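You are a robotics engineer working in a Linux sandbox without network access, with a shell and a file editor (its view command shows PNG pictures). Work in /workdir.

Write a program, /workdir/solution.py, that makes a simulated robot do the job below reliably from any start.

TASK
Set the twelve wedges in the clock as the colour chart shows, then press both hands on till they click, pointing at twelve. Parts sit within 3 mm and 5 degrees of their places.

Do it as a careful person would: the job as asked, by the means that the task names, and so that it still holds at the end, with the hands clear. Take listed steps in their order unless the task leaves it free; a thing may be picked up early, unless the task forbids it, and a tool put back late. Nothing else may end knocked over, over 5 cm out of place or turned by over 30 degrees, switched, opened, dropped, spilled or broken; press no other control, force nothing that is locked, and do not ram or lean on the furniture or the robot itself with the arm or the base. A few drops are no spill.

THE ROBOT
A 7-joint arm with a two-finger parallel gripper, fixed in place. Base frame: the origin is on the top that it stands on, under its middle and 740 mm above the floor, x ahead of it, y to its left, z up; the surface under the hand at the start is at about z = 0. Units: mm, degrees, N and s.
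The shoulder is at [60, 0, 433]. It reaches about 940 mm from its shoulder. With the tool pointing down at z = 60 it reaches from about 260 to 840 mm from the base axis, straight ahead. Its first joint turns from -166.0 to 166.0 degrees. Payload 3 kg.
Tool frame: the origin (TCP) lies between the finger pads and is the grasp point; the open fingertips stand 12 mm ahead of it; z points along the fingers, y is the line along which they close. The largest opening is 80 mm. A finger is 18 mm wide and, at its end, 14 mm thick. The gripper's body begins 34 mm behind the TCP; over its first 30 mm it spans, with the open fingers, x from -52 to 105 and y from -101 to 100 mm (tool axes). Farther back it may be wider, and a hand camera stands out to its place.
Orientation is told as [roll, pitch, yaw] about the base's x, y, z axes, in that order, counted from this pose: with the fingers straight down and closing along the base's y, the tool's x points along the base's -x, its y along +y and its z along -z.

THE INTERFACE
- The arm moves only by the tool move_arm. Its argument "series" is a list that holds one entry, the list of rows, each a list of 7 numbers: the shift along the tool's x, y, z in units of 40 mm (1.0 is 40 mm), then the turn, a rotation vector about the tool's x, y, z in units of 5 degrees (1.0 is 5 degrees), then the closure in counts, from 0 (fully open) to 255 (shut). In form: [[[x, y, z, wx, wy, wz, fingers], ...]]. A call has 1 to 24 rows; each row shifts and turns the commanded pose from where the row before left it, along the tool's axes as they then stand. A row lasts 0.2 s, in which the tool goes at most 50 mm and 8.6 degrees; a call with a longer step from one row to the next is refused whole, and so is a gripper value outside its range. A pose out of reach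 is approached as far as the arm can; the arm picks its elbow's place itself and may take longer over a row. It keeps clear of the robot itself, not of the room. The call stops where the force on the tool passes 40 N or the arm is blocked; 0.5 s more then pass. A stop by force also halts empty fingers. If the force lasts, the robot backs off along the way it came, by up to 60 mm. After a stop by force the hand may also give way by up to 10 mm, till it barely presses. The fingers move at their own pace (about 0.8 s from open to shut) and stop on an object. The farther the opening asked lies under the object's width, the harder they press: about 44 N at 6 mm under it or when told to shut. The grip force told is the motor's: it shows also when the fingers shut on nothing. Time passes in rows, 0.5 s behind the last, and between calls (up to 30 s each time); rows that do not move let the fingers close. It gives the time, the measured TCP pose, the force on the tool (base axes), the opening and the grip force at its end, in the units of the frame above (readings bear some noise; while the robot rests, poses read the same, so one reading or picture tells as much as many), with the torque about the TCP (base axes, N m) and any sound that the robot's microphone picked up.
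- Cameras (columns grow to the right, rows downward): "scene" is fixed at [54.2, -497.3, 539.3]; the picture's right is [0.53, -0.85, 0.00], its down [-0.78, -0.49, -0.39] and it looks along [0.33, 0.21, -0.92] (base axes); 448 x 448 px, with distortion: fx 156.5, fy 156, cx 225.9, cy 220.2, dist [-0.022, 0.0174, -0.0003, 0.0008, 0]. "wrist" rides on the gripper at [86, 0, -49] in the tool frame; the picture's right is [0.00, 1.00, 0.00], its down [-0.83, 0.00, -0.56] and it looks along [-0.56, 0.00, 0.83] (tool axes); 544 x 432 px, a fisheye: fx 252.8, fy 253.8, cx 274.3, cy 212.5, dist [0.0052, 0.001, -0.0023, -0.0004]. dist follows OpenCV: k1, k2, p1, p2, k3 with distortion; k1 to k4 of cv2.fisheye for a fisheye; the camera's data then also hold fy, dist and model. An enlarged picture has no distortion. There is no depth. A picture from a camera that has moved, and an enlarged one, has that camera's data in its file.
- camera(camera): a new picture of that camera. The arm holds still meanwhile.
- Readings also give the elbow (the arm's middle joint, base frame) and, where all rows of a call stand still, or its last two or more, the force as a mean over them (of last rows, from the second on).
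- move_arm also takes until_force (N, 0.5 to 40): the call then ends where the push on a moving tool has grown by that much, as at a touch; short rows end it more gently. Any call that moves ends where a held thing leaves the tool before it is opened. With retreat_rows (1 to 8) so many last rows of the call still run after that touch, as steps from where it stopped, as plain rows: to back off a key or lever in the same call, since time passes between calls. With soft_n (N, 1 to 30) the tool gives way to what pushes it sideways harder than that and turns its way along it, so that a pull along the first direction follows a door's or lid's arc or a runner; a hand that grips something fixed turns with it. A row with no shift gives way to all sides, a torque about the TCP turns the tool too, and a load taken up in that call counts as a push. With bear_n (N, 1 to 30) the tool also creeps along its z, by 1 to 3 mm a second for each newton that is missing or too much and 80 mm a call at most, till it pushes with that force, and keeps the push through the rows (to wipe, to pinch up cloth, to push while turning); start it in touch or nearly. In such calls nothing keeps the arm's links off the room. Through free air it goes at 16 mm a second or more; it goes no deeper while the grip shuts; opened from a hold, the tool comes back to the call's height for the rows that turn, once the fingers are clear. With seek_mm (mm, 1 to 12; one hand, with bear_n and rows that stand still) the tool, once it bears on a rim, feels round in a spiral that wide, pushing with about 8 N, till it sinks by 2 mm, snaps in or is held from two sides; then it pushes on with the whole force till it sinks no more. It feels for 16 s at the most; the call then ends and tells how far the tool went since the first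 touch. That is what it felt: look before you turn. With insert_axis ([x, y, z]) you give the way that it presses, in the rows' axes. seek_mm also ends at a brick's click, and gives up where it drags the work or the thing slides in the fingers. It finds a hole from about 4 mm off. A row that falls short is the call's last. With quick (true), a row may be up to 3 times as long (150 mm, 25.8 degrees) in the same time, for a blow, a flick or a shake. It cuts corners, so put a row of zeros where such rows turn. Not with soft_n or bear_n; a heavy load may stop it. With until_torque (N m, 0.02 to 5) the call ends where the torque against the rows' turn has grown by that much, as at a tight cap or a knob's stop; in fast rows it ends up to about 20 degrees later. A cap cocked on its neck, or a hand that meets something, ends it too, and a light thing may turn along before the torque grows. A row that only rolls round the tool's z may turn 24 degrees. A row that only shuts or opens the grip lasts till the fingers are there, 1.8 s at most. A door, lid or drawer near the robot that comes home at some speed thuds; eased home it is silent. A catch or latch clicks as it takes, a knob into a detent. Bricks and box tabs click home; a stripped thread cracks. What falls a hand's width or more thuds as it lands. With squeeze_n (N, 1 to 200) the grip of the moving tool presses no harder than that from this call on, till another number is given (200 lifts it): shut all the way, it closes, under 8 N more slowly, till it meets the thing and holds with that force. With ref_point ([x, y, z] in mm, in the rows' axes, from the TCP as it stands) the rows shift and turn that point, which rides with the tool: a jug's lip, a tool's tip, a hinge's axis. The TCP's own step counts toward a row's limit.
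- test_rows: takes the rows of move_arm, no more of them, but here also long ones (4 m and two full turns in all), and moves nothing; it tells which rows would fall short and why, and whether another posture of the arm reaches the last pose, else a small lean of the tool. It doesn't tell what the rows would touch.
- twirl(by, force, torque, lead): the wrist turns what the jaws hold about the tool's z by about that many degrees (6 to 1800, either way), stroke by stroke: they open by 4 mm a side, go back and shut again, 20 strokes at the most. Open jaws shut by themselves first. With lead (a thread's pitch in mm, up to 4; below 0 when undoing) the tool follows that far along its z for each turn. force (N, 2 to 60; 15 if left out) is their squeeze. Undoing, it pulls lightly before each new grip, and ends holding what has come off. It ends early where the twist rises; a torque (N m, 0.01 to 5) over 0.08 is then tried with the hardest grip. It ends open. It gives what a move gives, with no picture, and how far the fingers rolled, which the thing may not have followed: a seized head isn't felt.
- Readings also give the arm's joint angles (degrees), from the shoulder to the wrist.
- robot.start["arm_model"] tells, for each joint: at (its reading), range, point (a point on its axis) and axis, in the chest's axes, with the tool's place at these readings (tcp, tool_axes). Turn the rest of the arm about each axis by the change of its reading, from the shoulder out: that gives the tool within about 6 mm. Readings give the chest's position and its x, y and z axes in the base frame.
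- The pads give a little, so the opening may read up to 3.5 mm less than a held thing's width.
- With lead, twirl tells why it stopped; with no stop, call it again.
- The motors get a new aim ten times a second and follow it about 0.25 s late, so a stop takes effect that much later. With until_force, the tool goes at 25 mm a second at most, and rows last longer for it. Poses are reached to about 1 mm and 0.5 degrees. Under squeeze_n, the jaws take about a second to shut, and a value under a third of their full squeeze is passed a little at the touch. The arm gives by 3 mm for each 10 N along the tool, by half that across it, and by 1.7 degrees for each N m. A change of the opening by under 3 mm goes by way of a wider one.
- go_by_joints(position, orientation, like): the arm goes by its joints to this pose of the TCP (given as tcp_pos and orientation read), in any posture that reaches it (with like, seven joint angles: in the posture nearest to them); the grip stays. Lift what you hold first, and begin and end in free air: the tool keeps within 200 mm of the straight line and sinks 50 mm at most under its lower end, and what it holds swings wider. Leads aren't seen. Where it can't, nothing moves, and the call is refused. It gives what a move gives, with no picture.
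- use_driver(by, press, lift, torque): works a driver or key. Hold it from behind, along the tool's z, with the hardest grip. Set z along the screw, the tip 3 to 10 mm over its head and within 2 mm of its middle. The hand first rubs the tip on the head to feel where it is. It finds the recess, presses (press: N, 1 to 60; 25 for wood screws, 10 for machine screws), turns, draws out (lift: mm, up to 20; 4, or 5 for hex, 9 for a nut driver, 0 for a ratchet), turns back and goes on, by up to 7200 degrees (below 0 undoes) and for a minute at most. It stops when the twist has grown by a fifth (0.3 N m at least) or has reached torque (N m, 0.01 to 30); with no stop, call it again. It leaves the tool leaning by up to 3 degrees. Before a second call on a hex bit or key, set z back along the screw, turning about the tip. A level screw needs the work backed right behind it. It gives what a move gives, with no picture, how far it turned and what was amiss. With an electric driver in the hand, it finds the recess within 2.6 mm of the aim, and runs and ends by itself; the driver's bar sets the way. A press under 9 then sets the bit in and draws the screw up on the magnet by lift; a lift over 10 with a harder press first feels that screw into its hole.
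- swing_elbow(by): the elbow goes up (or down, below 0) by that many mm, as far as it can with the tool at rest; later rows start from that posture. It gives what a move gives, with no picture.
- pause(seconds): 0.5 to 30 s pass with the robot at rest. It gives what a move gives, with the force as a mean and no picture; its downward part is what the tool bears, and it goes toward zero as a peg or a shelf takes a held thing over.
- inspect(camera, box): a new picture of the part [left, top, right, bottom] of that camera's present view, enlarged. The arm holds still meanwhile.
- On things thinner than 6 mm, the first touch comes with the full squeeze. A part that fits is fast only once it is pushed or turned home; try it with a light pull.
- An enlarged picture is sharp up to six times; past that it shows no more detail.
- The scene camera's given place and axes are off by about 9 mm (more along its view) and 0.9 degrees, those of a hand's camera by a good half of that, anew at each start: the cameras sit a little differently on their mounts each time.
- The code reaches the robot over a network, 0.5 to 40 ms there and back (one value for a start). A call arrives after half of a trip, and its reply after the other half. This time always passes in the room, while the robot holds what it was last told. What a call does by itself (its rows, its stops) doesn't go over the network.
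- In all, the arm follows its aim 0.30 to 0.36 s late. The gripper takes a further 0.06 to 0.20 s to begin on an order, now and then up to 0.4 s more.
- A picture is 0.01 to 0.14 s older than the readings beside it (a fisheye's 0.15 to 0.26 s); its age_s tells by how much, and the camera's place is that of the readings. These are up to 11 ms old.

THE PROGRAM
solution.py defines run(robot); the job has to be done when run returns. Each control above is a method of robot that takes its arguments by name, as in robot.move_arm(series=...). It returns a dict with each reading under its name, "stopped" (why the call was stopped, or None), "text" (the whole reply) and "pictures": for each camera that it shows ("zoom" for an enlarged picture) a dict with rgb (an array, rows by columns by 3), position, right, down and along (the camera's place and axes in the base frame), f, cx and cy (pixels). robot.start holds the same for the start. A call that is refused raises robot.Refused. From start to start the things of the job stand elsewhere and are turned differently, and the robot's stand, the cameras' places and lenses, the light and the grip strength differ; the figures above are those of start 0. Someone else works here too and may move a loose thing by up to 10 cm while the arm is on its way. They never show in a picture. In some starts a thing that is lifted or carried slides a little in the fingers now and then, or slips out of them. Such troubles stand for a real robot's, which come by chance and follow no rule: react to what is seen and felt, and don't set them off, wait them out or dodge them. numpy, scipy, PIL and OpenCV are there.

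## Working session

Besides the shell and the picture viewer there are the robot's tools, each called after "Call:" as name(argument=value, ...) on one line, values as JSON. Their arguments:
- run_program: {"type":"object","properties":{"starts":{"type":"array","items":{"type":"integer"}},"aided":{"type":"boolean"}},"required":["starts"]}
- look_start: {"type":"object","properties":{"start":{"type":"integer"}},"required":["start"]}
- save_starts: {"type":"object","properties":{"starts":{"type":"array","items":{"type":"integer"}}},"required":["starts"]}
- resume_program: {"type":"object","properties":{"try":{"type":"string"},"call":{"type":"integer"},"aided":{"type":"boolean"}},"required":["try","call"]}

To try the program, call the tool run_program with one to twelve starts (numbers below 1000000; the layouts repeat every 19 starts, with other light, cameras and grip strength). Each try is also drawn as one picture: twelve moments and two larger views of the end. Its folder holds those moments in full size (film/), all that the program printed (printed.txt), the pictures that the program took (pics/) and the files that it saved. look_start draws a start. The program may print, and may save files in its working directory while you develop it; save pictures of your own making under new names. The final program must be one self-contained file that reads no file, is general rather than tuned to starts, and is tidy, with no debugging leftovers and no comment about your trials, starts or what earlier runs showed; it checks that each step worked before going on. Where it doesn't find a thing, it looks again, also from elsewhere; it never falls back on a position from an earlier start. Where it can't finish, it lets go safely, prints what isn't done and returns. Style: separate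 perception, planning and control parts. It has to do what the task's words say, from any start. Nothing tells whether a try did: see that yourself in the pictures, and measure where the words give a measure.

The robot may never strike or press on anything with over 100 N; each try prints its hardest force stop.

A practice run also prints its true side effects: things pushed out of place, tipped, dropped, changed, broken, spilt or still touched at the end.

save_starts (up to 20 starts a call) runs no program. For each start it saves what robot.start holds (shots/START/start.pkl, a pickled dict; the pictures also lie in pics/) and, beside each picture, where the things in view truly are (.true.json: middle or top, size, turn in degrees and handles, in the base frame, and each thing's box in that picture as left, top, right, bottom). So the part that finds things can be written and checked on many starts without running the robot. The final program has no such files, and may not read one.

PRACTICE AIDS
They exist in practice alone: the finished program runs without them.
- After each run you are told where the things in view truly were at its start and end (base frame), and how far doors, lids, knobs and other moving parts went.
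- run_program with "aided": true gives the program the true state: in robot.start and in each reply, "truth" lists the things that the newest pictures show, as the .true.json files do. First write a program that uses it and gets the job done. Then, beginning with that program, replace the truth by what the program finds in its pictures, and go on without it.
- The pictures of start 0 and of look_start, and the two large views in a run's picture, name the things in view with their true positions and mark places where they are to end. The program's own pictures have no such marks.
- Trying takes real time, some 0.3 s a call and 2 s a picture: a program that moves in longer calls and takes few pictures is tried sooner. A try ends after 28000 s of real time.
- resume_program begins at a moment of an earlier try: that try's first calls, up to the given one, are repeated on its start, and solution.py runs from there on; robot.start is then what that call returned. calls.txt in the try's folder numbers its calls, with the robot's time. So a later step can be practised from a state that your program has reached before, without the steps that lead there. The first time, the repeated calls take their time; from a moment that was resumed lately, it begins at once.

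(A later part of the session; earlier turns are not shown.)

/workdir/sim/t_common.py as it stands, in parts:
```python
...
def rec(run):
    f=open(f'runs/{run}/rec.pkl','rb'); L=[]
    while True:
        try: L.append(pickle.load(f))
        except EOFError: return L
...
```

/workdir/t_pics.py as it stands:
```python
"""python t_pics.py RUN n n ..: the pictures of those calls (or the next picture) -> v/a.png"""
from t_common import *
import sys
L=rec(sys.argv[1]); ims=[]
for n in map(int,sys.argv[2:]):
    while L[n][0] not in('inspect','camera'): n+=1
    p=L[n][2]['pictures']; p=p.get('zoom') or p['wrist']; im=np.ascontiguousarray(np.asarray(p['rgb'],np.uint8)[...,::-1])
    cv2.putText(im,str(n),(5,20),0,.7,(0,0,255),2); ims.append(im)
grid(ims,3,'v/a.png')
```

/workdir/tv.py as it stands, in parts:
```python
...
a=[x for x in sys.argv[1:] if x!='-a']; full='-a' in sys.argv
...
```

Call:
run_program(starts=[99,100,101,102,103,104,105,106,107,108,109,110], aided=true)

```text
start 99: the program ran to its end; ended at 1293 s after 791 calls; force stops 0; side effects: none; picture: runs/036_start99/film.png
truly, at the start (base frame, mm): clock dial middle [292.0, 276.0, 25.0], turned -80.0 degrees; yellow wedge middle [243.0, 3.0, 19.0], turned -85.0 degrees; orange wedge middle [230.0, 508.0, 19.0], turned -86.0 degrees; red wedge middle [353.0, -84.0, 19.0], turned 8.0 degrees; pink wedge middle [346.0, 578.0, 19.0], turned 171.0 degrees; purple wedge middle [246.0, 674.0, 19.0], turned 87.0 degrees; blue wedge middle [376.0, 65.0, 19.0], turned 123.0 degrees; teal wedge middle [323.0, 481.0, 19.0], turned -18.0 degrees; green wedge middle [196.0, 65.0, 17.0], turned -62.0 degrees; brown wedge middle [231.0, 576.0, 19.0], turned -98.0 degrees; black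 wedge middle [327.0, -11.0, 19.0], turned -56.0 degrees; grey wedge middle [415.0, 621.0, 19.0], turned -20.0 degrees; white wedge middle [344.0, -156.0, 11.0], turned 105.0 degrees; hour hand middle [444.0, 540.0, 13.0], turned 90.0 degrees; minute hand middle [589.0, 7.0, 7.0], turned 151.0 degrees; colour chart middle [590.0, 503.0, 133.0], turned -88.0 degrees
truly, at the end (base frame, mm): clock dial middle [292.0, 276.0, 25.0], turned -80.0 degrees; yellow wedge middle [374.0, 291.0, 31.0], turned -79.0 degrees; orange wedge middle [370.0, 242.0, 31.0], turned -110.0 degrees; red wedge middle [343.0, 203.0, 31.0], turned -140.0 degrees; pink wedge middle [299.0, 182.0, 31.0], turned -170.0 degrees; purple wedge middle [251.0, 187.0, 31.0], turned 160.0 degrees; blue wedge middle [211.0, 214.0, 31.0], turned 130.0 degrees; teal wedge middle [191.0, 258.0, 31.0], turned 100.0 degrees; green wedge middle [144.0, 88.0, 11.0], turned -62.0 degrees; brown wedge middle [222.0, 345.0, 31.0], turned 40.0 degrees; black wedge middle [266.0, 365.0, 31.0], turned 10.0 degrees; grey wedge middle [314.0, 361.0, 31.0], turned -19.0 degrees; white wedge middle [353.0, 335.0, 31.0], turned -50.0 degrees; hour hand middle [444.0, 540.0, 13.0], turned 90.0 degrees; minute hand middle [589.0, 7.0, 7.0], turned 151.0 degrees; wedge board middle [328.0, 4.0, 4.0], turned -89.0 degrees
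Not done: wedge 7, hour hand, minute hand not in place.
calls 791 sim 1293 real 1226 cpu 179

start 100: the program ran to its end; ended at 810 s after 476 calls; force stops 0; side effects: none; picture: runs/036_start100/film.png
truly, at the start (base frame, mm): clock dial middle [325.0, 185.0, 25.0], turned -90.0 degrees; yellow wedge middle [239.0, -131.0, 19.0], turned 103.0 degrees; orange wedge middle [236.0, 353.0, 18.0], turned -133.0 degrees; red wedge middle [379.0, -180.0, 19.0], turned -122.0 degrees; pink wedge middle [320.0, 492.0, 19.0], turned -18.0 degrees; purple wedge middle [230.0, 533.0, 19.0], turned -97.0 degrees; blue wedge middle [356.0, 1.0, 19.0], turned -27.0 degrees; teal wedge middle [333.0, 368.0, 19.0], turned 176.0 degrees; green wedge middle [185.0, 8.0, 11.0], turned -178.0 degrees; brown wedge middle [230.0, 465.0, 19.0], turned -97.0 degrees; black wedge middle [327.0, -83.0, 19.0], turned -165.0 degrees; grey wedge middle [286.0, 606.0, 11.0], turned 173.0 degrees; white wedge middle [279.0, -198.0, 19.0], turned 51.0 degrees; hour hand middle [402.0, 462.0, 14.0], turned -30.0 degrees; minute hand middle [411.0, -91.0, 15.0], turned 135.0 degrees; wedge board middle [315.0, 465.0, 4.0], turned -90.0 degrees
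truly, at the end (base frame, mm): clock dial middle [325.0, 185.0, 25.0], turned -90.0 degrees; yellow wedge middle [407.0, 185.0, 31.0], turned -90.0 degrees; orange wedge middle [395.0, 139.0, 31.0], turned -120.0 degrees; red wedge middle [361.0, 104.0, 31.0], turned -150.0 degrees; pink wedge middle [315.0, 92.0, 31.0], turned 180.0 degrees; purple wedge middle [268.0, 105.0, 31.0], turned 150.0 degrees; blue wedge middle [234.0, 139.0, 31.0], turned 120.0 degrees; teal wedge middle [222.0, 185.0, 31.0], turned 89.0 degrees; green wedge middle [234.0, 232.0, 31.0], turned 60.0 degrees; brown wedge middle [268.0, 265.0, 31.0], turned 30.0 degrees; black wedge middle [315.0, 278.0, 31.0], turned 0.0 degrees; grey wedge middle [361.0, 266.0, 31.0], turned -30.0 degrees; white wedge middle [395.0, 232.0, 31.0], turned -61.0 degrees; hour hand middle [328.0, 185.0, 35.0], turned -90.0 degrees; minute hand middle [335.0, 185.0, 49.0], turned -90.0 degrees; wedge board middle [315.0, 465.0, 4.0], turned -90.0 degrees
Done: all parts sit within 0.8 mm and 0.8 degrees of their places, both hands pressed on.
calls 476 sim 810 real 811 cpu 101

start 101: the program ran to its end; ended at 723 s after 432 calls; force stops 0; side effects: none; picture: runs/036_start101/film.png
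truly, at the start (base frame, mm): clock dial middle [238.0, 299.0, 25.0], turned -91.0 degrees; yellow wedge middle [290.0, 27.0, 19.0], turned 125.0 degrees; orange wedge middle [239.0, 467.0, 19.0], turned -94.0 degrees; red wedge middle [377.0, -118.0, 16.0], turned -154.0 degrees; pink wedge middle [378.0, 569.0, 19.0], turned 101.0 degrees; purple wedge middle [205.0, 727.0, 11.0], turned -50.0 degrees; blue wedge middle [362.0, 94.0, 19.0], turned 104.0 degrees; teal wedge middle [380.0, 497.0, 19.0], turned 79.0 degrees; green wedge middle [215.0, 80.0, 19.0], turned -54.0 degrees; brown wedge middle [279.0, 553.0, 19.0], turned -111.0 degrees; black wedge middle [376.0, 5.0, 19.0], turned -4.0 degrees; grey wedge middle [334.0, 666.0, 19.0], turned 142.0 degrees; white wedge middle [208.0, -166.0, 11.0], turned 57.0 degrees; hour hand middle [450.0, 559.0, 12.0], turned 73.0 degrees; minute hand middle [484.0, -14.0, 7.0], turned 23.0 degrees; wedge board middle [315.0, 565.0, 4.0], turned -90.0 degrees
truly, at the end (base frame, mm): clock dial middle [238.0, 299.0, 25.0], turned -91.0 degrees; yellow wedge middle [321.0, 298.0, 31.0], turned -90.0 degrees; orange wedge middle [308.0, 252.0, 31.0], turned -121.0 degrees; red wedge middle [273.0, 219.0, 31.0], turned -150.0 degrees; pink wedge middle [227.0, 207.0, 31.0], turned 179.0 degrees; purple wedge middle [181.0, 219.0, 31.0], turned 149.0 degrees; blue wedge middle [147.0, 254.0, 31.0], turned 119.0 degrees; teal wedge middle [135.0, 301.0, 31.0], turned 89.0 degrees; green wedge middle [148.0, 348.0, 31.0], turned 59.0 degrees; brown wedge middle [183.0, 381.0, 31.0], turned 29.0 degrees; black wedge middle [230.0, 393.0, 31.0], turned 0.0 degrees; grey wedge middle [276.0, 380.0, 31.0], turned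 -31.0 degrees; white wedge middle [309.0, 345.0, 31.0], turned -61.0 degrees; hour hand middle [242.0, 299.0, 35.0], turned -91.0 degrees; minute hand middle [248.0, 300.0, 49.0], turned -90.0 degrees; wedge board middle [315.0, 565.0, 4.0], turned -90.0 degrees
Done: all parts sit within 0.7 mm and 0.9 degrees of their places, both hands pressed on.
calls 432 sim 723 real 728 cpu 70

start 102: the program ran to its end; ended at 740 s after 469 calls; force stops 0; side effects: none; picture: runs/036_start102/film.png
truly, at the start (base frame, mm): clock dial middle [370.0, 34.0, 25.0], turned 142.0 degrees; yellow wedge middle [146.0, -160.0, 19.0], turned 177.0 degrees; orange wedge middle [514.0, 189.0, 19.0], turned -130.0 degrees; red wedge middle [208.0, -321.0, 19.0], turned -21.0 degrees; pink wedge middle [648.0, 198.0, 19.0], turned -126.0 degrees; purple wedge middle [693.0, 340.0, 11.0], turned 121.0 degrees; blue wedge middle [328.0, -212.0, 19.0], turned 137.0 degrees; teal wedge middle [576.0, 110.0, 19.0], turned -21.0 degrees; green wedge middle [199.0, -95.0, 19.0], turned -112.0 degrees; brown wedge middle [562.0, 237.0, 19.0], turned -142.0 degrees; black wedge middle [271.0, -261.0, 19.0], turned 73.0 degrees; grey wedge middle [750.0, 262.0, 11.0], turned 46.0 degrees; white wedge middle [69.0, -262.0, 11.0], turned 107.0 degrees; hour hand middle [723.0, 139.0, 14.0], turned 143.0 degrees; minute hand middle [501.0, -357.0, 7.0], turned -13.0 degrees; wedge board middle [226.0, -219.0, 4.0], turned -135.0 degrees
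truly, at the end (base frame, mm): clock dial middle [367.0, 34.0, 25.0], turned 143.0 degrees; yellow wedge middle [317.0, -32.0, 31.0], turned 143.0 degrees; orange wedge middle [288.0, 5.0, 31.0], turned 113.0 degrees; red wedge middle [281.0, 53.0, 31.0], turned 83.0 degrees; pink wedge middle [299.0, 98.0, 31.0], turned 52.0 degrees; purple wedge middle [337.0, 128.0, 31.0], turned 23.0 degrees; blue wedge middle [385.0, 134.0, 31.0], turned -7.0 degrees; teal wedge middle [430.0, 115.0, 31.0], turned -37.0 degrees; green wedge middle [459.0, 78.0, 31.0], turned -67.0 degrees; brown wedge middle [465.0, 30.0, 31.0], turned -97.0 degrees; black wedge middle [447.0, -15.0, 31.0], turned -127.0 degrees; grey wedge middle [409.0, -44.0, 31.0], turned -158.0 degrees; white wedge middle [362.0, -50.0, 31.0], turned 173.0 degrees; hour hand middle [365.0, 31.0, 35.0], turned 144.0 degrees; minute hand middle [361.0, 26.0, 49.0], turned 143.0 degrees; wedge board middle [622.0, 177.0, 4.0], turned -135.0 degrees
Done: all parts sit within 0.7 mm and 0.6 degrees of their places, both hands pressed on.
calls 469 sim 740 real 752 cpu 62

start 103: the program ran to its end; ended at 865 s after 521 calls; force stops 0; side effects: none; picture: runs/036_start103/film.png
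truly, at the start (base frame, mm): clock dial middle [325.0, 185.0, 25.0], turned -90.0 degrees; yellow wedge middle [192.0, -163.0, 17.0], turned 100.0 degrees; orange wedge middle [230.0, 397.0, 19.0], turned -85.0 degrees; red wedge middle [304.0, -231.0, 16.0], turned 8.0 degrees; pink wedge middle [310.0, 465.0, 19.0], turned -93.0 degrees; purple wedge middle [390.0, 647.0, 11.0], turned -174.0 degrees; blue wedge middle [305.0, 4.0, 17.0], turned -154.0 degrees; teal wedge middle [307.0, 347.0, 16.0], turned -173.0 degrees; green wedge middle [239.0, -14.0, 19.0], turned 174.0 degrees; brown wedge middle [252.0, 482.0, 19.0], turned -90.0 degrees; black wedge middle [287.0, -125.0, 19.0], turned 143.0 degrees; grey wedge middle [418.0, 546.0, 19.0], turned 75.0 degrees; white wedge middle [198.0, -289.0, 11.0], turned 74.0 degrees; hour hand middle [443.0, 389.0, 13.0], turned 145.0 degrees; minute hand middle [429.0, -118.0, 15.0], turned 83.0 degrees; wedge board middle [324.0, -110.0, 4.0], turned -90.0 degrees
truly, at the end (base frame, mm): clock dial middle [324.0, 185.0, 25.0], turned -90.0 degrees; yellow wedge middle [407.0, 185.0, 31.0], turned -90.0 degrees; orange wedge middle [395.0, 139.0, 31.0], turned -120.0 degrees; red wedge middle [361.0, 104.0, 31.0], turned -150.0 degrees; pink wedge middle [313.0, 92.0, 31.0], turned -180.0 degrees; purple wedge middle [267.0, 105.0, 31.0], turned 150.0 degrees; blue wedge middle [233.0, 139.0, 31.0], turned 120.0 degrees; teal wedge middle [221.0, 186.0, 31.0], turned 90.0 degrees; green wedge middle [233.0, 232.0, 31.0], turned 60.0 degrees; brown wedge middle [268.0, 266.0, 31.0], turned 30.0 degrees; black wedge middle [314.0, 278.0, 31.0], turned 0.0 degrees; grey wedge middle [361.0, 265.0, 31.0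], turned -30.0 degrees; white wedge middle [394.0, 231.0, 31.0], turned -60.0 degrees; hour hand middle [328.0, 185.0, 35.0], turned -90.0 degrees; minute hand middle [334.0, 185.0, 49.0], turned -90.0 degrees; wedge board middle [315.0, 465.0, 4.0], turned -90.0 degrees
Done: all parts sit within 0.9 mm and 0.6 degrees of their places, both hands pressed on.
calls 521 sim 865 real 873 cpu 98

start 104: the program ran to its end; ended at 717 s after 434 calls; force stops 0; side effects: none; picture: runs/036_start104/film.png
truly, at the start (base frame, mm): clock dial middle [356.0, -85.0, 25.0], turned -131.0 degrees; yellow wedge middle [132.0, -213.0, 19.0], turned 72.0 degrees; orange wedge middle [446.0, 139.0, 19.0], turned -138.0 degrees; red wedge middle [87.0, -441.0, 11.0], turned 86.0 degrees; pink wedge middle [548.0, 116.0, 19.0], turned -147.0 degrees; purple wedge middle [556.0, 204.0, 19.0], turned -58.0 degrees; blue wedge middle [199.0, -241.0, 19.0], turned -138.0 degrees; teal wedge middle [494.0, 75.0, 19.0], turned -145.0 degrees; green wedge middle [178.0, -167.0, 19.0], turned -146.0 degrees; brown wedge middle [500.0, 180.0, 19.0], turned -150.0 degrees; black wedge middle [150.0, -289.0, 19.0], turned -128.0 degrees; grey wedge middle [667.0, 157.0, 15.0], turned -157.0 degrees; white wedge middle [26.0, -323.0, 17.0], turned 128.0 degrees; hour hand middle [649.0, 20.0, 14.0], turned -119.0 degrees; minute hand middle [265.0, -348.0, 22.0], turned 28.0 degrees; wedge board middle [153.0, -292.0, 4.0], turned -136.0 degrees
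truly, at the end (base frame, mm): clock dial middle [355.0, -86.0, 25.0], turned -131.0 degrees; yellow wedge middle [418.0, -140.0, 31.0], turned -131.0 degrees; orange wedge middle [378.0, -167.0, 31.0], turned -161.0 degrees; red wedge middle [330.0, -170.0, 31.0], turned 170.0 degrees; pink wedge middle [287.0, -150.0, 31.0], turned 139.0 degrees; purple wedge middle [260.0, -110.0, 31.0], turned 109.0 degrees; blue wedge middle [257.0, -62.0, 31.0], turned 79.0 degrees; teal wedge middle [278.0, -19.0, 31.0], turned 49.0 degrees; green wedge middle [317.0, 9.0, 31.0], turned 19.0 degrees; brown wedge middle [365.0, 13.0, 31.0], turned -11.0 degrees; black wedge middle [409.0, -8.0, 31.0], turned -41.0 degrees; grey wedge middle [436.0, -48.0, 31.0], turned -71.0 degrees; white wedge middle [439.0, -96.0, 31.0], turned -101.0 degrees; hour hand middle [358.0, -88.0, 35.0], turned -130.0 degrees; minute hand middle [363.0, -92.0, 49.0], turned -131.0 degrees; wedge board middle [551.0, 112.0, 4.0], turned -143.0 degrees
Done: all parts sit within 1.0 mm and 0.5 degrees of their places, both hands pressed on.
calls 434 sim 717 real 749 cpu 81

start 105: the program ran to its end; ended at 818 s after 452 calls; force stops 0; side effects: none; picture: runs/036_start105/film.png
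truly, at the start (base frame, mm): clock dial middle [247.0, -200.0, 25.0], turned 92.0 degrees; yellow wedge middle [124.0, -523.0, 11.0], turned -56.0 degrees; orange wedge middle [230.0, -3.0, 19.0], turned -85.0 degrees; red wedge middle [261.0, -665.0, 11.0], turned -157.0 degrees; pink wedge middle [295.0, 123.0, 19.0], turned 64.0 degrees; purple wedge middle [249.0, 244.0, 11.0], turned -168.0 degrees; blue wedge middle [310.0, -427.0, 19.0], turned -92.0 degrees; teal wedge middle [381.0, -9.0, 19.0], turned 146.0 degrees; green wedge middle [171.0, -431.0, 15.0], turned -80.0 degrees; brown wedge middle [221.0, 126.0, 19.0], turned -11.0 degrees; black wedge middle [310.0, -495.0, 19.0], turned -82.0 degrees; grey wedge middle [391.0, 207.0, 11.0], turned -82.0 degrees; white wedge middle [149.0, -609.0, 11.0], turned -123.0 degrees; hour hand middle [418.0, 85.0, 14.0], turned -169.0 degrees; minute hand middle [405.0, -472.0, 15.0], turned 61.0 degrees; wedge board middle [315.0, -495.0, 4.0], turned -90.0 degrees
truly, at the end (base frame, mm): clock dial middle [246.0, -200.0, 25.0], turned 93.0 degrees; yellow wedge middle [162.0, -204.0, 31.0], turned 93.0 degrees; orange wedge middle [173.0, -157.0, 31.0], turned 62.0 degrees; red wedge middle [206.0, -121.0, 31.0], turned 33.0 degrees; pink wedge middle [252.0, -107.0, 31.0], turned 3.0 degrees; purple wedge middle [299.0, -117.0, 31.0], turned -28.0 degrees; blue wedge middle [334.0, -150.0, 31.0], turned -58.0 degrees; teal wedge middle [348.0, -195.0, 31.0], turned -87.0 degrees; green wedge middle [339.0, -243.0, 31.0], turned -118.0 degrees; brown wedge middle [305.0, -278.0, 31.0], turned -147.0 degrees; black wedge middle [260.0, -293.0, 31.0], turned -177.0 degrees; grey wedge middle [213.0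, -283.0, 31.0], turned 152.0 degrees; white wedge middle [177.0, -251.0, 31.0], turned 122.0 degrees; hour hand middle [242.0, -201.0, 35.0], turned 94.0 degrees; minute hand middle [236.0, -201.0, 49.0], turned 92.0 degrees; wedge board middle [315.0, -495.0, 4.0], turned -90.0 degrees
Done: all parts sit within 0.7 mm and 1.4 degrees of their places, both hands pressed on.
calls 452 sim 818 real 797 cpu 98

start 106: the program ran to its end; ended at 803 s after 476 calls; force stops 0; side effects: none; picture: runs/036_start106/film.png
truly, at the start (base frame, mm): clock dial middle [499.0, -81.0, 25.0], turned -41.0 degrees; yellow wedge middle [575.0, -396.0, 11.0], turned -5.0 degrees; orange wedge middle [306.0, 19.0, 19.0], turned -40.0 degrees; red wedge middle [794.0, -387.0, 11.0], turned 46.0 degrees; pink wedge middle [315.0, 124.0, 19.0], turned -48.0 degrees; purple wedge middle [173.0, 152.0, 16.0], turned -118.0 degrees; blue wedge middle [689.0, -167.0, 18.0], turned 51.0 degrees; teal wedge middle [359.0, 57.0, 19.0], turned 125.0 degrees; green wedge middle [547.0, -322.0, 11.0], turned 41.0 degrees; brown wedge middle [258.0, 67.0, 19.0], turned -52.0 degrees; black wedge middle [757.0, -216.0, 19.0], turned -172.0 degrees; grey wedge middle [295.0, 204.0, 19.0], turned 18.0 degrees; white wedge middle [489.0, -428.0, 11.0], turned 42.0 degrees; hour hand middle [425.0, 217.0, 11.0], turned -72.0 degrees; minute hand middle [861.0, -210.0, 15.0], turned -32.0 degrees
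truly, at the end (base frame, mm): clock dial middle [499.0, -81.0, 25.0], turned -40.0 degrees; yellow wedge middle [553.0, -17.0, 31.0], turned -40.0 degrees; orange wedge middle [580.0, -57.0, 31.0], turned -70.0 degrees; red wedge middle [584.0, -105.0, 31.0], turned -101.0 degrees; pink wedge middle [563.0, -149.0, 31.0], turned -130.0 degrees; purple wedge middle [524.0, -176.0, 31.0], turned -160.0 degrees; blue wedge middle [476.0, -180.0, 31.0], turned 170.0 degrees; teal wedge middle [433.0, -160.0, 31.0], turned 140.0 degrees; green wedge middle [405.0, -120.0, 31.0], turned 109.0 degrees; brown wedge middle [401.0, -72.0, 31.0], turned 80.0 degrees; black wedge middle [421.0, -28.0, 31.0], turned 50.0 degrees; grey wedge middle [461.0, -1.0, 31.0], turned 19.0 degrees; white wedge middle [508.0, 3.0, 31.0], turned -10.0 degrees; hour hand middle [502.0, -79.0, 35.0], turned -42.0 degrees; minute hand middle [505.0, -73.0, 49.0], turned -40.0 degrees; wedge board middle [750.0, -257.0, 4.0], turned -56.0 degrees
Done: all parts sit within 0.7 mm and 1.8 degrees of their places, both hands pressed on.
calls 476 sim 803 real 824 cpu 97

start 107: the program ran to its end; ended at 917 s after 540 calls; force stops 0; side effects: none; picture: runs/036_start107/film.png
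truly, at the start (base frame, mm): clock dial middle [270.0, 182.0, 25.0], turned 86.0 degrees; yellow wedge middle [172.0, -143.0, 16.0], turned -58.0 degrees; orange wedge middle [225.0, 400.0, 19.0], turned 105.0 degrees; red wedge middle [341.0, -260.0, 11.0], turned -11.0 degrees; pink wedge middle [308.0, 514.0, 19.0], turned -15.0 degrees; purple wedge middle [236.0, 591.0, 19.0], turned -20.0 degrees; blue wedge middle [310.0, -18.0, 19.0], turned -93.0 degrees; teal wedge middle [301.0, 410.0, 19.0], turned -102.0 degrees; green wedge middle [178.0, -36.0, 16.0], turned -83.0 degrees; brown wedge middle [232.0, 523.0, 19.0], turned 131.0 degrees; black wedge middle [293.0, -100.0, 19.0], turned 70.0 degrees; grey wedge middle [309.0, 599.0, 17.0], turned 24.0 degrees; white wedge middle [150.0, -246.0, 11.0], turned 49.0 degrees; hour hand middle [423.0, 429.0, 14.0], turned -36.0 degrees; minute hand middle [383.0, -115.0, 15.0], turned -52.0 degrees; colour chart middle [590.0, 405.0, 133.0], turned -90.0 degrees
truly, at the end (base frame, mm): clock dial middle [268.0, 183.0, 25.0], turned 86.0 degrees; yellow wedge middle [185.0, 190.0, 31.0], turned 86.0 degrees; orange wedge middle [201.0, 235.0, 31.0], turned 55.0 degrees; red wedge middle [238.0, 266.0, 31.0], turned 26.0 degrees; pink wedge middle [285.0, 276.0, 31.0], turned -4.0 degrees; purple wedge middle [330.0, 259.0, 31.0], turned -35.0 degrees; blue wedge middle [361.0, 223.0, 31.0], turned -65.0 degrees; teal wedge middle [371.0, 176.0, 31.0], turned -94.0 degrees; green wedge middle [354.0, 130.0, 31.0], turned -124.0 degrees; brown wedge middle [318.0, 98.0, 31.0], turned -155.0 degrees; black wedge middle [271.0, 90.0, 31.0], turned 176.0 degrees; grey wedge middle [225.0, 106.0, 31.0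], turned 146.0 degrees; white wedge middle [194.0, 142.0, 31.0], turned 116.0 degrees; hour hand middle [264.0, 184.0, 35.0], turned 85.0 degrees; minute hand middle [258.0, 184.0, 49.0], turned 85.0 degrees; wedge board middle [314.0, -86.0, 4.0], turned -91.0 degrees
The wedge 12 slipped out of the fingers.
The wedge 12 slipped out of the fingers.
The wedge 2 slipped out of the fingers.
Done: all parts sit within 0.6 mm and 1.0 degrees of their places, both hands pressed on.
calls 540 sim 917 real 938 cpu 143

start 108: the program ran to its end; ended at 824 s after 507 calls; force stops 0; side effects: none; picture: runs/036_start108/film.png
truly, at the start (base frame, mm): clock dial middle [265.0, -210.0, 25.0], turned 89.0 degrees; yellow wedge middle [321.0, -564.0, 19.0], turned 97.0 degrees; orange wedge middle [255.0, -1.0, 19.0], turned -2.0 degrees; red wedge middle [374.0, -656.0, 11.0], turned -62.0 degrees; pink wedge middle [330.0, 61.0, 19.0], turned 78.0 degrees; purple wedge middle [370.0, 258.0, 11.0], turned -172.0 degrees; blue wedge middle [339.0, -380.0, 16.0], turned -112.0 degrees; teal wedge middle [353.0, -13.0, 19.0], turned 90.0 degrees; green wedge middle [247.0, -425.0, 19.0], turned -98.0 degrees; brown wedge middle [251.0, 102.0, 19.0], turned -17.0 degrees; black wedge middle [356.0, -478.0, 19.0], turned 139.0 degrees; grey wedge middle [385.0, 195.0, 11.0], turned 97.0 degrees; white wedge middle [123.0, -589.0, 11.0], turned -145.0 degrees; hour hand middle [409.0, 118.0, 14.0], turned 16.0 degrees; minute hand middle [425.0, -562.0, 15.0], turned -178.0 degrees; wedge board middle [331.0, -494.0, 4.0], turned -91.0 degrees
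truly, at the end (base frame, mm): clock dial middle [266.0, -208.0, 25.0], turned 88.0 degrees; yellow wedge middle [183.0, -205.0, 31.0], turned 88.0 degrees; orange wedge middle [197.0, -159.0, 31.0], turned 58.0 degrees; red wedge middle [232.0, -126.0, 31.0], turned 28.0 degrees; pink wedge middle [279.0, -115.0, 31.0], turned -2.0 degrees; purple wedge middle [325.0, -129.0, 31.0], turned -32.0 degrees; blue wedge middle [358.0, -164.0, 31.0], turned -61.0 degrees; teal wedge middle [369.0, -211.0, 31.0], turned -92.0 degrees; green wedge middle [355.0, -257.0, 31.0], turned -122.0 degrees; brown wedge middle [320.0, -290.0, 31.0], turned -152.0 degrees; black wedge middle [273.0, -301.0, 31.0], turned 177.0 degrees; grey wedge middle [227.0, -287.0, 31.0], turned 148.0 degrees; white wedge middle [194.0, -252.0, 31.0], turned 118.0 degrees; hour hand middle [262.0, -208.0, 35.0], turned 88.0 degrees; minute hand middle [256.0, -208.0, 49.0], turned 89.0 degrees; wedge board middle [317.0, 66.0, 4.0], turned -89.0 degrees
Done: all parts sit within 0.6 mm and 1.1 degrees of their places, both hands pressed on.
calls 507 sim 824 real 860 cpu 106

start 109: the program ran to its end; ended at 873 s after 527 calls; force stops 0; side effects: none; picture: runs/036_start109/film.png
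truly, at the start (base frame, mm): clock dial middle [306.0, 179.0, 25.0], turned -94.0 degrees; yellow wedge middle [169.0, -116.0, 14.0], turned -174.0 degrees; orange wedge middle [230.0, 397.0, 19.0], turned -85.0 degrees; red wedge middle [426.0, -252.0, 11.0], turned 138.0 degrees; pink wedge middle [310.0, 465.0, 19.0], turned -93.0 degrees; purple wedge middle [226.0, 619.0, 11.0], turned -118.0 degrees; blue wedge middle [301.0, -2.0, 19.0], turned 9.0 degrees; teal wedge middle [364.0, 349.0, 15.0], turned 80.0 degrees; green wedge middle [167.0, -20.0, 14.0], turned -87.0 degrees; brown wedge middle [230.0, 465.0, 19.0], turned -97.0 degrees; black wedge middle [321.0, -105.0, 19.0], turned 42.0 degrees; grey wedge middle [289.0, 597.0, 11.0], turned 4.0 degrees; white wedge middle [83.0, -228.0, 11.0], turned -15.0 degrees; hour hand middle [418.0, 494.0, 14.0], turned 177.0 degrees; minute hand middle [397.0, -166.0, 15.0], turned 130.0 degrees; wedge board middle [315.0, -95.0, 4.0], turned -90.0 degrees
truly, at the end (base frame, mm): clock dial middle [306.0, 179.0, 25.0], turned -94.0 degrees; yellow wedge middle [389.0, 174.0, 31.0], turned -94.0 degrees; orange wedge middle [373.0, 129.0, 31.0], turned -124.0 degrees; red wedge middle [338.0, 97.0, 31.0], turned -153.0 degrees; pink wedge middle [290.0, 88.0, 31.0], turned 176.0 degrees; purple wedge middle [245.0, 103.0, 31.0], turned 146.0 degrees; blue wedge middle [212.0, 139.0, 31.0], turned 116.0 degrees; teal wedge middle [203.0, 186.0, 31.0], turned 87.0 degrees; green wedge middle [219.0, 231.0, 31.0], turned -123.0 degrees; brown wedge middle [255.0, 264.0, 31.0], turned 26.0 degrees; black wedge middle [302.0, 273.0, 31.0], turned -4.0 degrees; grey wedge middle [348.0, 258.0, 31.0],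 turned -34.0 degrees; white wedge middle [379.0, 221.0, 31.0], turned -63.0 degrees; hour hand middle [310.0, 179.0, 35.0], turned -94.0 degrees; minute hand middle [316.0, 179.0, 49.0], turned -94.0 degrees; wedge board middle [315.0, -95.0, 4.0], turned -90.0 degrees
Done: all parts sit within 0.5 mm and 0.6 degrees of their places, both hands pressed on.
calls 527 sim 873 real 903 cpu 114

start 110: the program ran to its end; ended at 754 s after 447 calls; force stops 0; side effects: none; picture: runs/036_start110/film.png
truly, at the start (base frame, mm): clock dial middle [320.0, 189.0, 25.0], turned -93.0 degrees; yellow wedge middle [216.0, -110.0, 19.0], turned 3.0 degrees; orange wedge middle [229.0, 431.0, 19.0], turned 95.0 degrees; red wedge middle [425.0, -263.0, 11.0], turned -143.0 degrees; pink wedge middle [290.0, 518.0, 19.0], turned -119.0 degrees; purple wedge middle [137.0, 620.0, 11.0], turned -171.0 degrees; blue wedge middle [282.0, -45.0, 19.0], turned -92.0 degrees; teal wedge middle [339.0, 407.0, 19.0], turned 68.0 degrees; green wedge middle [219.0, -7.0, 19.0], turned 138.0 degrees; brown wedge middle [211.0, 509.0, 19.0], turned 62.0 degrees; black wedge middle [288.0, -149.0, 19.0], turned 135.0 degrees; grey wedge middle [357.0, 538.0, 19.0], turned -21.0 degrees; white wedge middle [184.0, -202.0, 19.0], turned -131.0 degrees; hour hand middle [418.0, 502.0, 14.0], turned 165.0 degrees; minute hand middle [387.0, -105.0, 15.0], turned 142.0 degrees; colour chart middle [583.0, 390.0, 133.0], turned -89.0 degrees
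truly, at the end (base frame, mm): clock dial middle [319.0, 189.0, 25.0], turned -93.0 degrees; yellow wedge middle [402.0, 185.0, 31.0], turned -93.0 degrees; orange wedge middle [387.0, 139.0, 31.0], turned -123.0 degrees; red wedge middle [352.0, 107.0, 31.0], turned -153.0 degrees; pink wedge middle [304.0, 97.0, 31.0], turned 177.0 degrees; purple wedge middle [258.0, 111.0, 31.0], turned 147.0 degrees; blue wedge middle [226.0, 147.0, 31.0], turned 117.0 degrees; teal wedge middle [216.0, 194.0, 31.0], turned 87.0 degrees; green wedge middle [231.0, 240.0, 31.0], turned 57.0 degrees; brown wedge middle [266.0, 272.0, 31.0], turned 27.0 degrees; black wedge middle [313.0, 283.0, 31.0], turned -3.0 degrees; grey wedge middle [360.0, 268.0, 31.0], turned -33.0 degrees; white wedge middle [392.0, 232.0, 31.0], turned -63.0 degrees; hour hand middle [323.0, 189.0, 35.0], turned -93.0 degrees; minute hand middle [329.0, 188.0, 49.0], turned -93.0 degrees; wedge board middle [303.0, 475.0, 4.0], turned -87.0 degrees
The wedge 12 slipped out of the fingers.
Done: all parts sit within 0.6 mm and 0.4 degrees of their places, both hands pressed on.
calls 447 sim 754 real 812 cpu 94
```

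```bash
cd /workdir && cat > t_track.py <<'E'
"""python t_track.py RUN name: where the truth puts a thing, whenever that changes"""
from t_common import *
import sys
L=rec(sys.argv[1]); last=None; tcp=None
for n,(name,k,r) in enumerate(L):
    if not isinstance(r,dict): continue
    tcp=r.get('tcp_pos',tcp)
    for t in r.get('truth',[]):
        if t['name']==sys.argv[2]:
            key=(*np.round(t['centre'],0),round(t['yaw']))
            if last is None or np.abs(np.subtract(key,last)).max()>1.5: print(n,name,key,'size',t.get('size'),'tcp',tcp,{k:v for k,v in t.items() if k not in('name','centre','yaw','size','box')}); last=key
E
python t_track.py 036_start99 'green wedge' | cut -c1-250; python t_track.py 036_start109 'green wedge' | cut -c1-250;  python tv.py 036_start99 130 | cut -c1-170 | grep -v '^[0-9]* <lower\|feel_for' | head -90
```

```text
0 start (np.float64(196.0), np.float64(65.0), np.float64(17.0), -62) size [36.0, 44.0, 22.0] tcp [484.1, 280.9, 314.3] {'tilt': 18, 'foot_top_z': [-2.0, 36.0]}
193 go_by_joints (np.float64(144.0), np.float64(88.0), np.float64(11.0), -62) size [36.0, 44.0, 22.0] tcp [228.9, 91.3, 80.1] {'tilt': 0, 'foot_top_z': [0.0, 22.0]}
0 start (np.float64(167.0), np.float64(-20.0), np.float64(14.0), -87) size [36.0, 44.0, 22.0] tcp [432.5, -108.7, 279.8] {'tilt': 90, 'foot_top_z': [-8.0, 35.0]}
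204 move_arm (np.float64(195.0), np.float64(-22.0), np.float64(72.0), -87) size [36.0, 44.0, 22.0] tcp [207.9, -21.6, 86.9] {'tilt': 90, 'foot_top_z': [51.0, 93.0]}
208 go_by_joints (np.float64(301.0), np.float64(-31.0), np.float64(104.0), 90) size [36.0, 44.0, 22.0] tcp [309.3, -34.8, 121.4] {'tilt': 127, 'foot_top_z': [77.0, 131.0]}
209 go_by_joints (np.float64(401.0), np.float64(-39.0), np.float64(61.0), 134) size [36.0, 44.0, 22.0] tcp [410.9, -47.8, 75.3] {'tilt': 171, 'foot_top_z': [45.0, 76.0]}
210 move_arm (np.float64(400.0), np.float64(-39.0), np.float64(22.0), 135) size [36.0, 44.0, 22.0] tcp [410.3, -47.8, 36.1] {'tilt': 176, 'foot_top_z': [10.0, 34.0]}
211 move_arm (np.float64(401.0), np.float64(-39.0), np.float64(19.0), 136) size [36.0, 44.0, 22.0] tcp [410.4, -47.7, 36.1] {'tilt': 180, 'foot_top_z': [8.0, 30.0]}
312 move_arm (np.float64(401.0), np.float64(-38.0), np.float64(84.0), 136) size [36.0, 44.0, 22.0] tcp [400.5, -38.3, 94.3] {'tilt': 180, 'foot_top_z': [73.0, 95.0]}
313 go_by_joints (np.float64(367.0), np.float64(119.0), np.float64(138.0), -174) size [36.0, 44.0, 22.0] tcp [366.2, 118.5, 147.7] {'tilt': 180, 'foot_top_z': [127.0, 149.0]}
314 go_by_joints (np.float64(221.0), np.float64(232.0), np.float64(71.0), -124) size [36.0, 44.0, 22.0] tcp [220.7, 232.2, 81.1] {'tilt': 180, 'foot_top_z': [60.0, 82.0]}
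317 move_arm (np.float64(219.0), np.float64(232.0), np.float64(44.0), -124) size [36.0, 44.0, 22.0] tcp [219.0, 231.2, 54.0] {'tilt': 180, 'foot_top_z': [33.0, 55.0]}
318 move_arm (np.float64(219.0), np.float64(231.0), np.float64(38.0), -124) size [36.0, 44.0, 22.0] tcp [218.9, 230.5, 48.4] {'tilt': 180, 'foot_top_z': [27.0, 49.0]}
319 move_arm (np.float64(219.0), np.float64(231.0), np.float64(31.0), -124) size [36.0, 44.0, 22.0] tcp [219.0, 231.1, 41.3] {'tilt': 180, 'foot_top_z': [20.0, 42.0]}
132 >examine [249. 2.] 110 35 <found wed.75 wed.85
141 >examine [281.7 273.1] 120.0 35 <found wed.75
150 >examine [196.3 63.9 17.1] 110 10
159 <fit_dial Fit(0.71,140) d[-1.12 -1.15 -0. 0.44] <found wed.79
161 wedge 5 (w31 open51 lean0 at[376. 65. 30.]) c45
170 !REFUSED go_by_joints it found no way there; nothing moved
172 !REFUSED go_by_joints it found no way there; nothing moved
176 <fit_held Fit(0.78,42) d[0.01 0.08 -0.8 0.04 0.04 0.59]
190 wedge 7 (w36 open56 lean30 at[208. 73. 33.]) c88
195 <fit_resting Fit(0.04,41) d[0. 0. 0. -0. 0. -0.] z16.2
195 <still_there NO
196 >examine [195.8 63.7 16.2] 190
205 <fit_dial Fit(0.61,543) d[0.58 -0.33 -0. -0.34]
205 <fit_dial Fit(0.61,543) d[0.58 -0.33 -0. -0.34] <found 
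205 >examine [195.8 63.7 16.2] 260 <found wed.69
214 >examine [145.7 86.2 11.] 110 -25 <found 
238 >examine [186.4 175.6] 153.92 35 <found 
248 >examine [340.8 284.] 110 35 <found 
258 !REFUSED go_by_joints it found no way there; nothing moved
260 !REFUSED go_by_joints it found no way there; nothing moved
262 !REFUSED go_by_joints it found no way there; nothing moved
264 !REFUSED go_by_joints it found no way there; nothing moved
283 >examine [187.8 175.6] 153.35 -35 <found 
293 >examine [340.7 284.] 110 -35 <found 
302 <pick_up False
302 wedge 1 (w44 open64 lean0 at[231. 507. 30.]) c11
312 <fit_held Fit(0.76,37) d[-0.01 0. -0.52 0. -0.09 0.]
322 wedge 2 (w44 open64 lean0 at[354. -84. 30.]) c7 OK
340 wedge 3 (w44 open64 lean0 at[346. 578. 30.]) c1
352 <fit_held Fit(0.80,38) d[0.01 0.03 -0.53 0. 0.04 -0.] OK
359 wedge 4 (w44 open64 lean0 at[246. 673. 30.]) c9
369 !REFUSED go_by_joints it found no way there; nothing moved
387 wedge 6 (w44 open64 lean8 at[325. 480. 32.]) c16
398 <fit_held Fit(0.77,37) d[-0.02 0.04 -1.1 -0. 0.01 0.]
420 wedge 8 (w44 open64 lean0 at[231. 575. 30.]) c10
430 <fit_held Fit(0.80,37) d[-0.01 0.01 -0.89 -0. 0.07 0.] OK
438 wedge 9 (w44 open64 lean7 at[328. -13. 32.]) c18
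448 <fit_held Fit(0.74,41) d[0.01 -0.02 -0.32 -0. -0.05 0.] OK
455 wedge 10 (w44 open64 lean0 at[415. 620. 30.]) c12
476 wedge 11 (w44 open64 lean0 at[345. -157. 22.]) c13 OK
493 wedge 12 (w35 open55 lean15 at[254. 3. 30.]) c68
517 <fit_dial Fit(0.78,88) d[-1.64 0.16 0. -0.38] OK
518 >examine [280.5 273.2 -0.] 150 <found 
542 <fit_dial Fit(0.79,509) d[-0.93 -0.31 0. -0.04]
542 >examine [186.3 177.2] 152.6 35 <found 
552 >examine [340.6 284.] 110 35 <found 
562 !REFUSED go_by_joints it found no way there; nothing moved
564 !REFUSED go_by_joints it found no way there; nothing moved
566 !REFUSED go_by_joints it found no way there; nothing moved
568 !REFUSED go_by_joints it found no way there; nothing moved
587 <fit_dial Fit(0.79,636) d[-0.97 0.22 0. -0.17]
587 >examine [187.8 175.7] 153.44 -35 <found 
597 >examine [340.6 284.] 110 -35
606 <fit_dial Fit(0.80,280) d[0.36 -0.59 0. 0.03] <found 
606 >examine [282.7 273.4 -0.] 150 <found 
630 <fit_dial Fit(0.79,509) d[-1.02 -0.27 0. -0.05]
630 >examine [187.8 175.7] 153.41 35 <found 
640 >examine [340.7 283.9] 110 35 <found 
650 !REFUSED go_by_joints it found no way there; nothing moved
652 !REFUSED go_by_joints it found no way there; nothing moved
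654 !REFUSED go_by_joints it found no way there; nothing moved
656 !REFUSED go_by_joints it found no way there; nothing moved
675 <fit_dial Fit(0.78,636) d[-1.16 0.08 0. -0.12]
675 >examine [187.8 175.8] 153.47 -35 <found 
685 >examine [340.6 284.1] 110 -35 <found 
694 >examine [282.6 273.5 -0.] 150 <found 
718 <fit_dial Fit(0.79,510) d[-0.73 -0.41 0. -0.04]
718 >examine [186.4 177.2] 152.61 35 <found 
728 >examine [340.8 284.] 110 35 <found 
738 !REFUSED go_by_joints it found no way there; nothing moved
740 !REFUSED go_by_joints it found no way there; nothing moved
742 !REFUSED go_by_joints it found no way there; nothing moved
744 !REFUSED go_by_joints it found no way there; nothing moved
763 <fit_dial Fit(0.78,637) d[-1.2 -0.02 0. -0.14]
763 >examine [187.7 175.7] 153.36 -35 <found 
773 >examine [340.4 284.] 110 -35 <found 
782 >examine [282.6 273.5 -0.] 150 <found 
791 end
```

```bash
cd /workdir && python tv.py 036_start109 -a | grep -n -A28 'wedge 7' | cut -c1-200 | head -90; (nohup python t_replay.py 036_start99 > v/rp.log 2>&1 &); (nohup python t_replay.py 036_start109 > v/rp2.log 2>&1 &)
```

```text
81:195 <next_step wedge 7 seat=False cost 63
82:195 >pick_up wedge 7 Pick(w44 open64 lean52 at[179. -19. 29.])
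83-201 <fit_resting Fit(0.70,38) d[0.24 -0.04 -0.88 0.09 0.47 0.] z13.5
84-203 <shut True gap 44.6 for 43.7
85-204 <pick_up True
86-204 >lay_down
87-206 <fit_held Fit(0.82,35) d[-0.01 0.09 0.53 6.27 0.04 0.9]
88-210 ~move_arm stopped in row 11: touch [410.3, -47.8, 36.1] F[0.1, 0.4, 0.3]
89-212 >look_for_lost [399.4 -40. 20.]
90-212 >examine [399.4 -40. 20.] 190
91-221 <fit_dial Fit(0.99,460) d[1.02 -0. -0. -0.04]
92-221 <find_parts
93-221 <sort_out loose 12 fitted 2
94-221 >search
95-223 <next_step wedge 12 seat=False cost 39
96-223 >pick_up wedge 12 Pick(w44 open64 lean39 at[181. -114. 26.])
97-227 <fit_resting Fit(0.94,41) d[0.06 0.66 -0.12 -0.21 0.12 0.14] z13.3
98-229 <shut True gap 43.3 for 43.7
99-230 <pick_up True
100-230 >lay_down
101-232 <fit_held Fit(0.92,31) d[-0.01 -0.02 -0.51 0. 0.01 -0.]
102-235 ~move_arm stopped in row 12: touch [67.9, -342.5, 20.7] F[0.6, 0.3, 1.5]
103-237 >look_for_lost [80.3 -339.5 10.7]
104-237 >examine [80.3 -339.5 10.7] 190
105-246 <fit_dial Fit(0.00,0) d[0. 0. 0. 0.]
106-246 <find_parts
107-246 <sort_out loose 12 fitted 2
108-246 >search
109-246 <next_step wedge 1 seat=True cost 15
110-246 >pick_up wedge 1 Pick(w44 open64 lean0 at[230. 397. 30.])
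--
147:305 <next_step wedge 7 seat=True cost 5
148:305 >pick_up wedge 7 Pick(w44 open64 lean0 at[401. -38. 30.])
149-309 <fit_resting Fit(0.92,55) d[-0.13 0.43 0. 0. 0. -0.24] z19.0
150-311 <shut True gap 43.4 for 43.7
151-312 <pick_up True
152-316 <fit_held Fit(0.90,38) d[-0.01 0.03 -0.11 -0. -0.06 0.]
153-316 <fit_dial Fit(0.96,66) d[-1.44 -0.73 0. 0.07]
154-319 ~move_arm stopped in row 8: touch [219.0, 231.1, 41.3] F[-0.8, 0.2, 1.3]
155-319 <lower_into err[-0.03 -0.02 0.31] rot[-0.2 -0.26 -0.12] lean0
156-319 <settle True h0.3
157-323 <fit_dial Fit(0.93,53) d[0.17 -0.07 0. -0.03]
158:323 <check_seated wedge 7 fitted=True [-0.1 0.49 0.03 -0.01 0.01 0.16]
159-325 <next_step wedge 8 seat=True cost 10
160-325 >pick_up wedge 8 Pick(w44 open64 lean0 at[231. 465. 30.])
161-329 <fit_resting Fit(0.93,55) d[-0.39 0.69 0. 0. -0. 0.15] z19.0
162-331 <shut True gap 43.3 for 43.7
163-332 <pick_up True
164-335 <fit_held Fit(0.85,38) d[0.03 -0.06 0.68 -0. -0.07 -0.]
165-335 <fit_dial Fit(0.95,54) d[-0.28 0.58 0. -0.05]
166-338 ~move_arm stopped in row 5: touch [254.6, 263.2, 46.3] F[-0.4, 0.1, 0.3]
167-338 <lower_into err[-0.58 0.03 4.42] rot[0.2 0.03 -0.11] lean0
168-338 >feel_for_opening Put(lean0)
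169-342 <feel_for_opening True
170-342 <settle True h-0.8
171-346 <fit_dial Fit(0.92,46) d[0.06 -0.49 0. 0.01]
172-346 <check_seated wedge 8 fitted=True [0.3 -0.19 -0.01 0.03 0.01 -0.16]
173-348 <next_step wedge 9 seat=True cost 10
174-348 >pick_up wedge 9 Pick(w44 open64 lean0 at[322. -104. 30.])
175-352 <fit_resting Fit(0.96,55) d[-0.03 -0.32 0. 0. -0. 0.36] z19.0
176-354 <shut True gap 43.3 for 43.7
177-355 <pick_up True
178-358 <fit_held Fit(0.78,38) d[-0.01 0.01 -0.22 0. 0. -0.]
179-358 <fit_dial Fit(0.96,50) d[0.83 0.71 0. -0.1]
180-361 ~move_arm stopped in row 5: touch [303.1, 273.1, 47.7] F[-0.5, -1.8, -0.2]
181-361 <lower_into err[-0.47 0.29 5.52] rot[0.2 -0.1 -0.19] lean0
182-361 >feel_for_opening Put(lean0)
183-365 <feel_for_opening True
184-365 <settle True h0.2
185-369 <fit_dial Fit(0.95,81) d[-0.15 0.06 0. 0.03]
186-369 <check_seated wedge 9 fitted=True [0.3 -0.19 0.02 0.01 0. -0.06]
```

```bash
cd /workdir && python t_pics.py 036_start99 197 200 203 206 209 212 215 218 221 && python -c "
import cv2; i=cv2.imread('v/a.png'); cv2.imwrite('v/a.png',cv2.resize(i,None,fx=.8,fy=.8,interpolation=cv2.INTER_AREA))"; python tv.py 036_start99 195 240 -a | cut -c1-200
```

```text
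195 <fit_resting Fit(0.04,41) d[0. 0. 0. -0. 0. -0.] z16.2
195 <still_there NO
196 >look_for_lost [195.8 63.7 16.2]
196 >examine [195.8 63.7 16.2] 190
205 <fit_dial Fit(0.61,543) d[0.58 -0.33 -0. -0.34]
205 <fit_dial Fit(0.61,543) d[0.58 -0.33 -0. -0.34]
205 <find_parts
205 <sort_out loose 12 fitted 1
205 >examine [195.8 63.7 16.2] 260
214 <fit_dial Fit(0.87,856) d[-0.13 -0.03 -0. 0.07]
214 <find_parts wed[146. 86. 11.]t0s0.69
214 <sort_out loose 13 fitted 1
214 >search
214 >examine [145.7 86.2 11.] 110 -25
223 <fit_dial Fit(0.92,37) d[-0.08 0.05 -0. 0.12]
223 <find_parts
223 <sort_out loose 12 fitted 1
238 <fit_dial Fit(0.93,1407) d[-0.81 -0.33 0. 0.02]
238 >examine [186.4 175.6] 153.92 35
```

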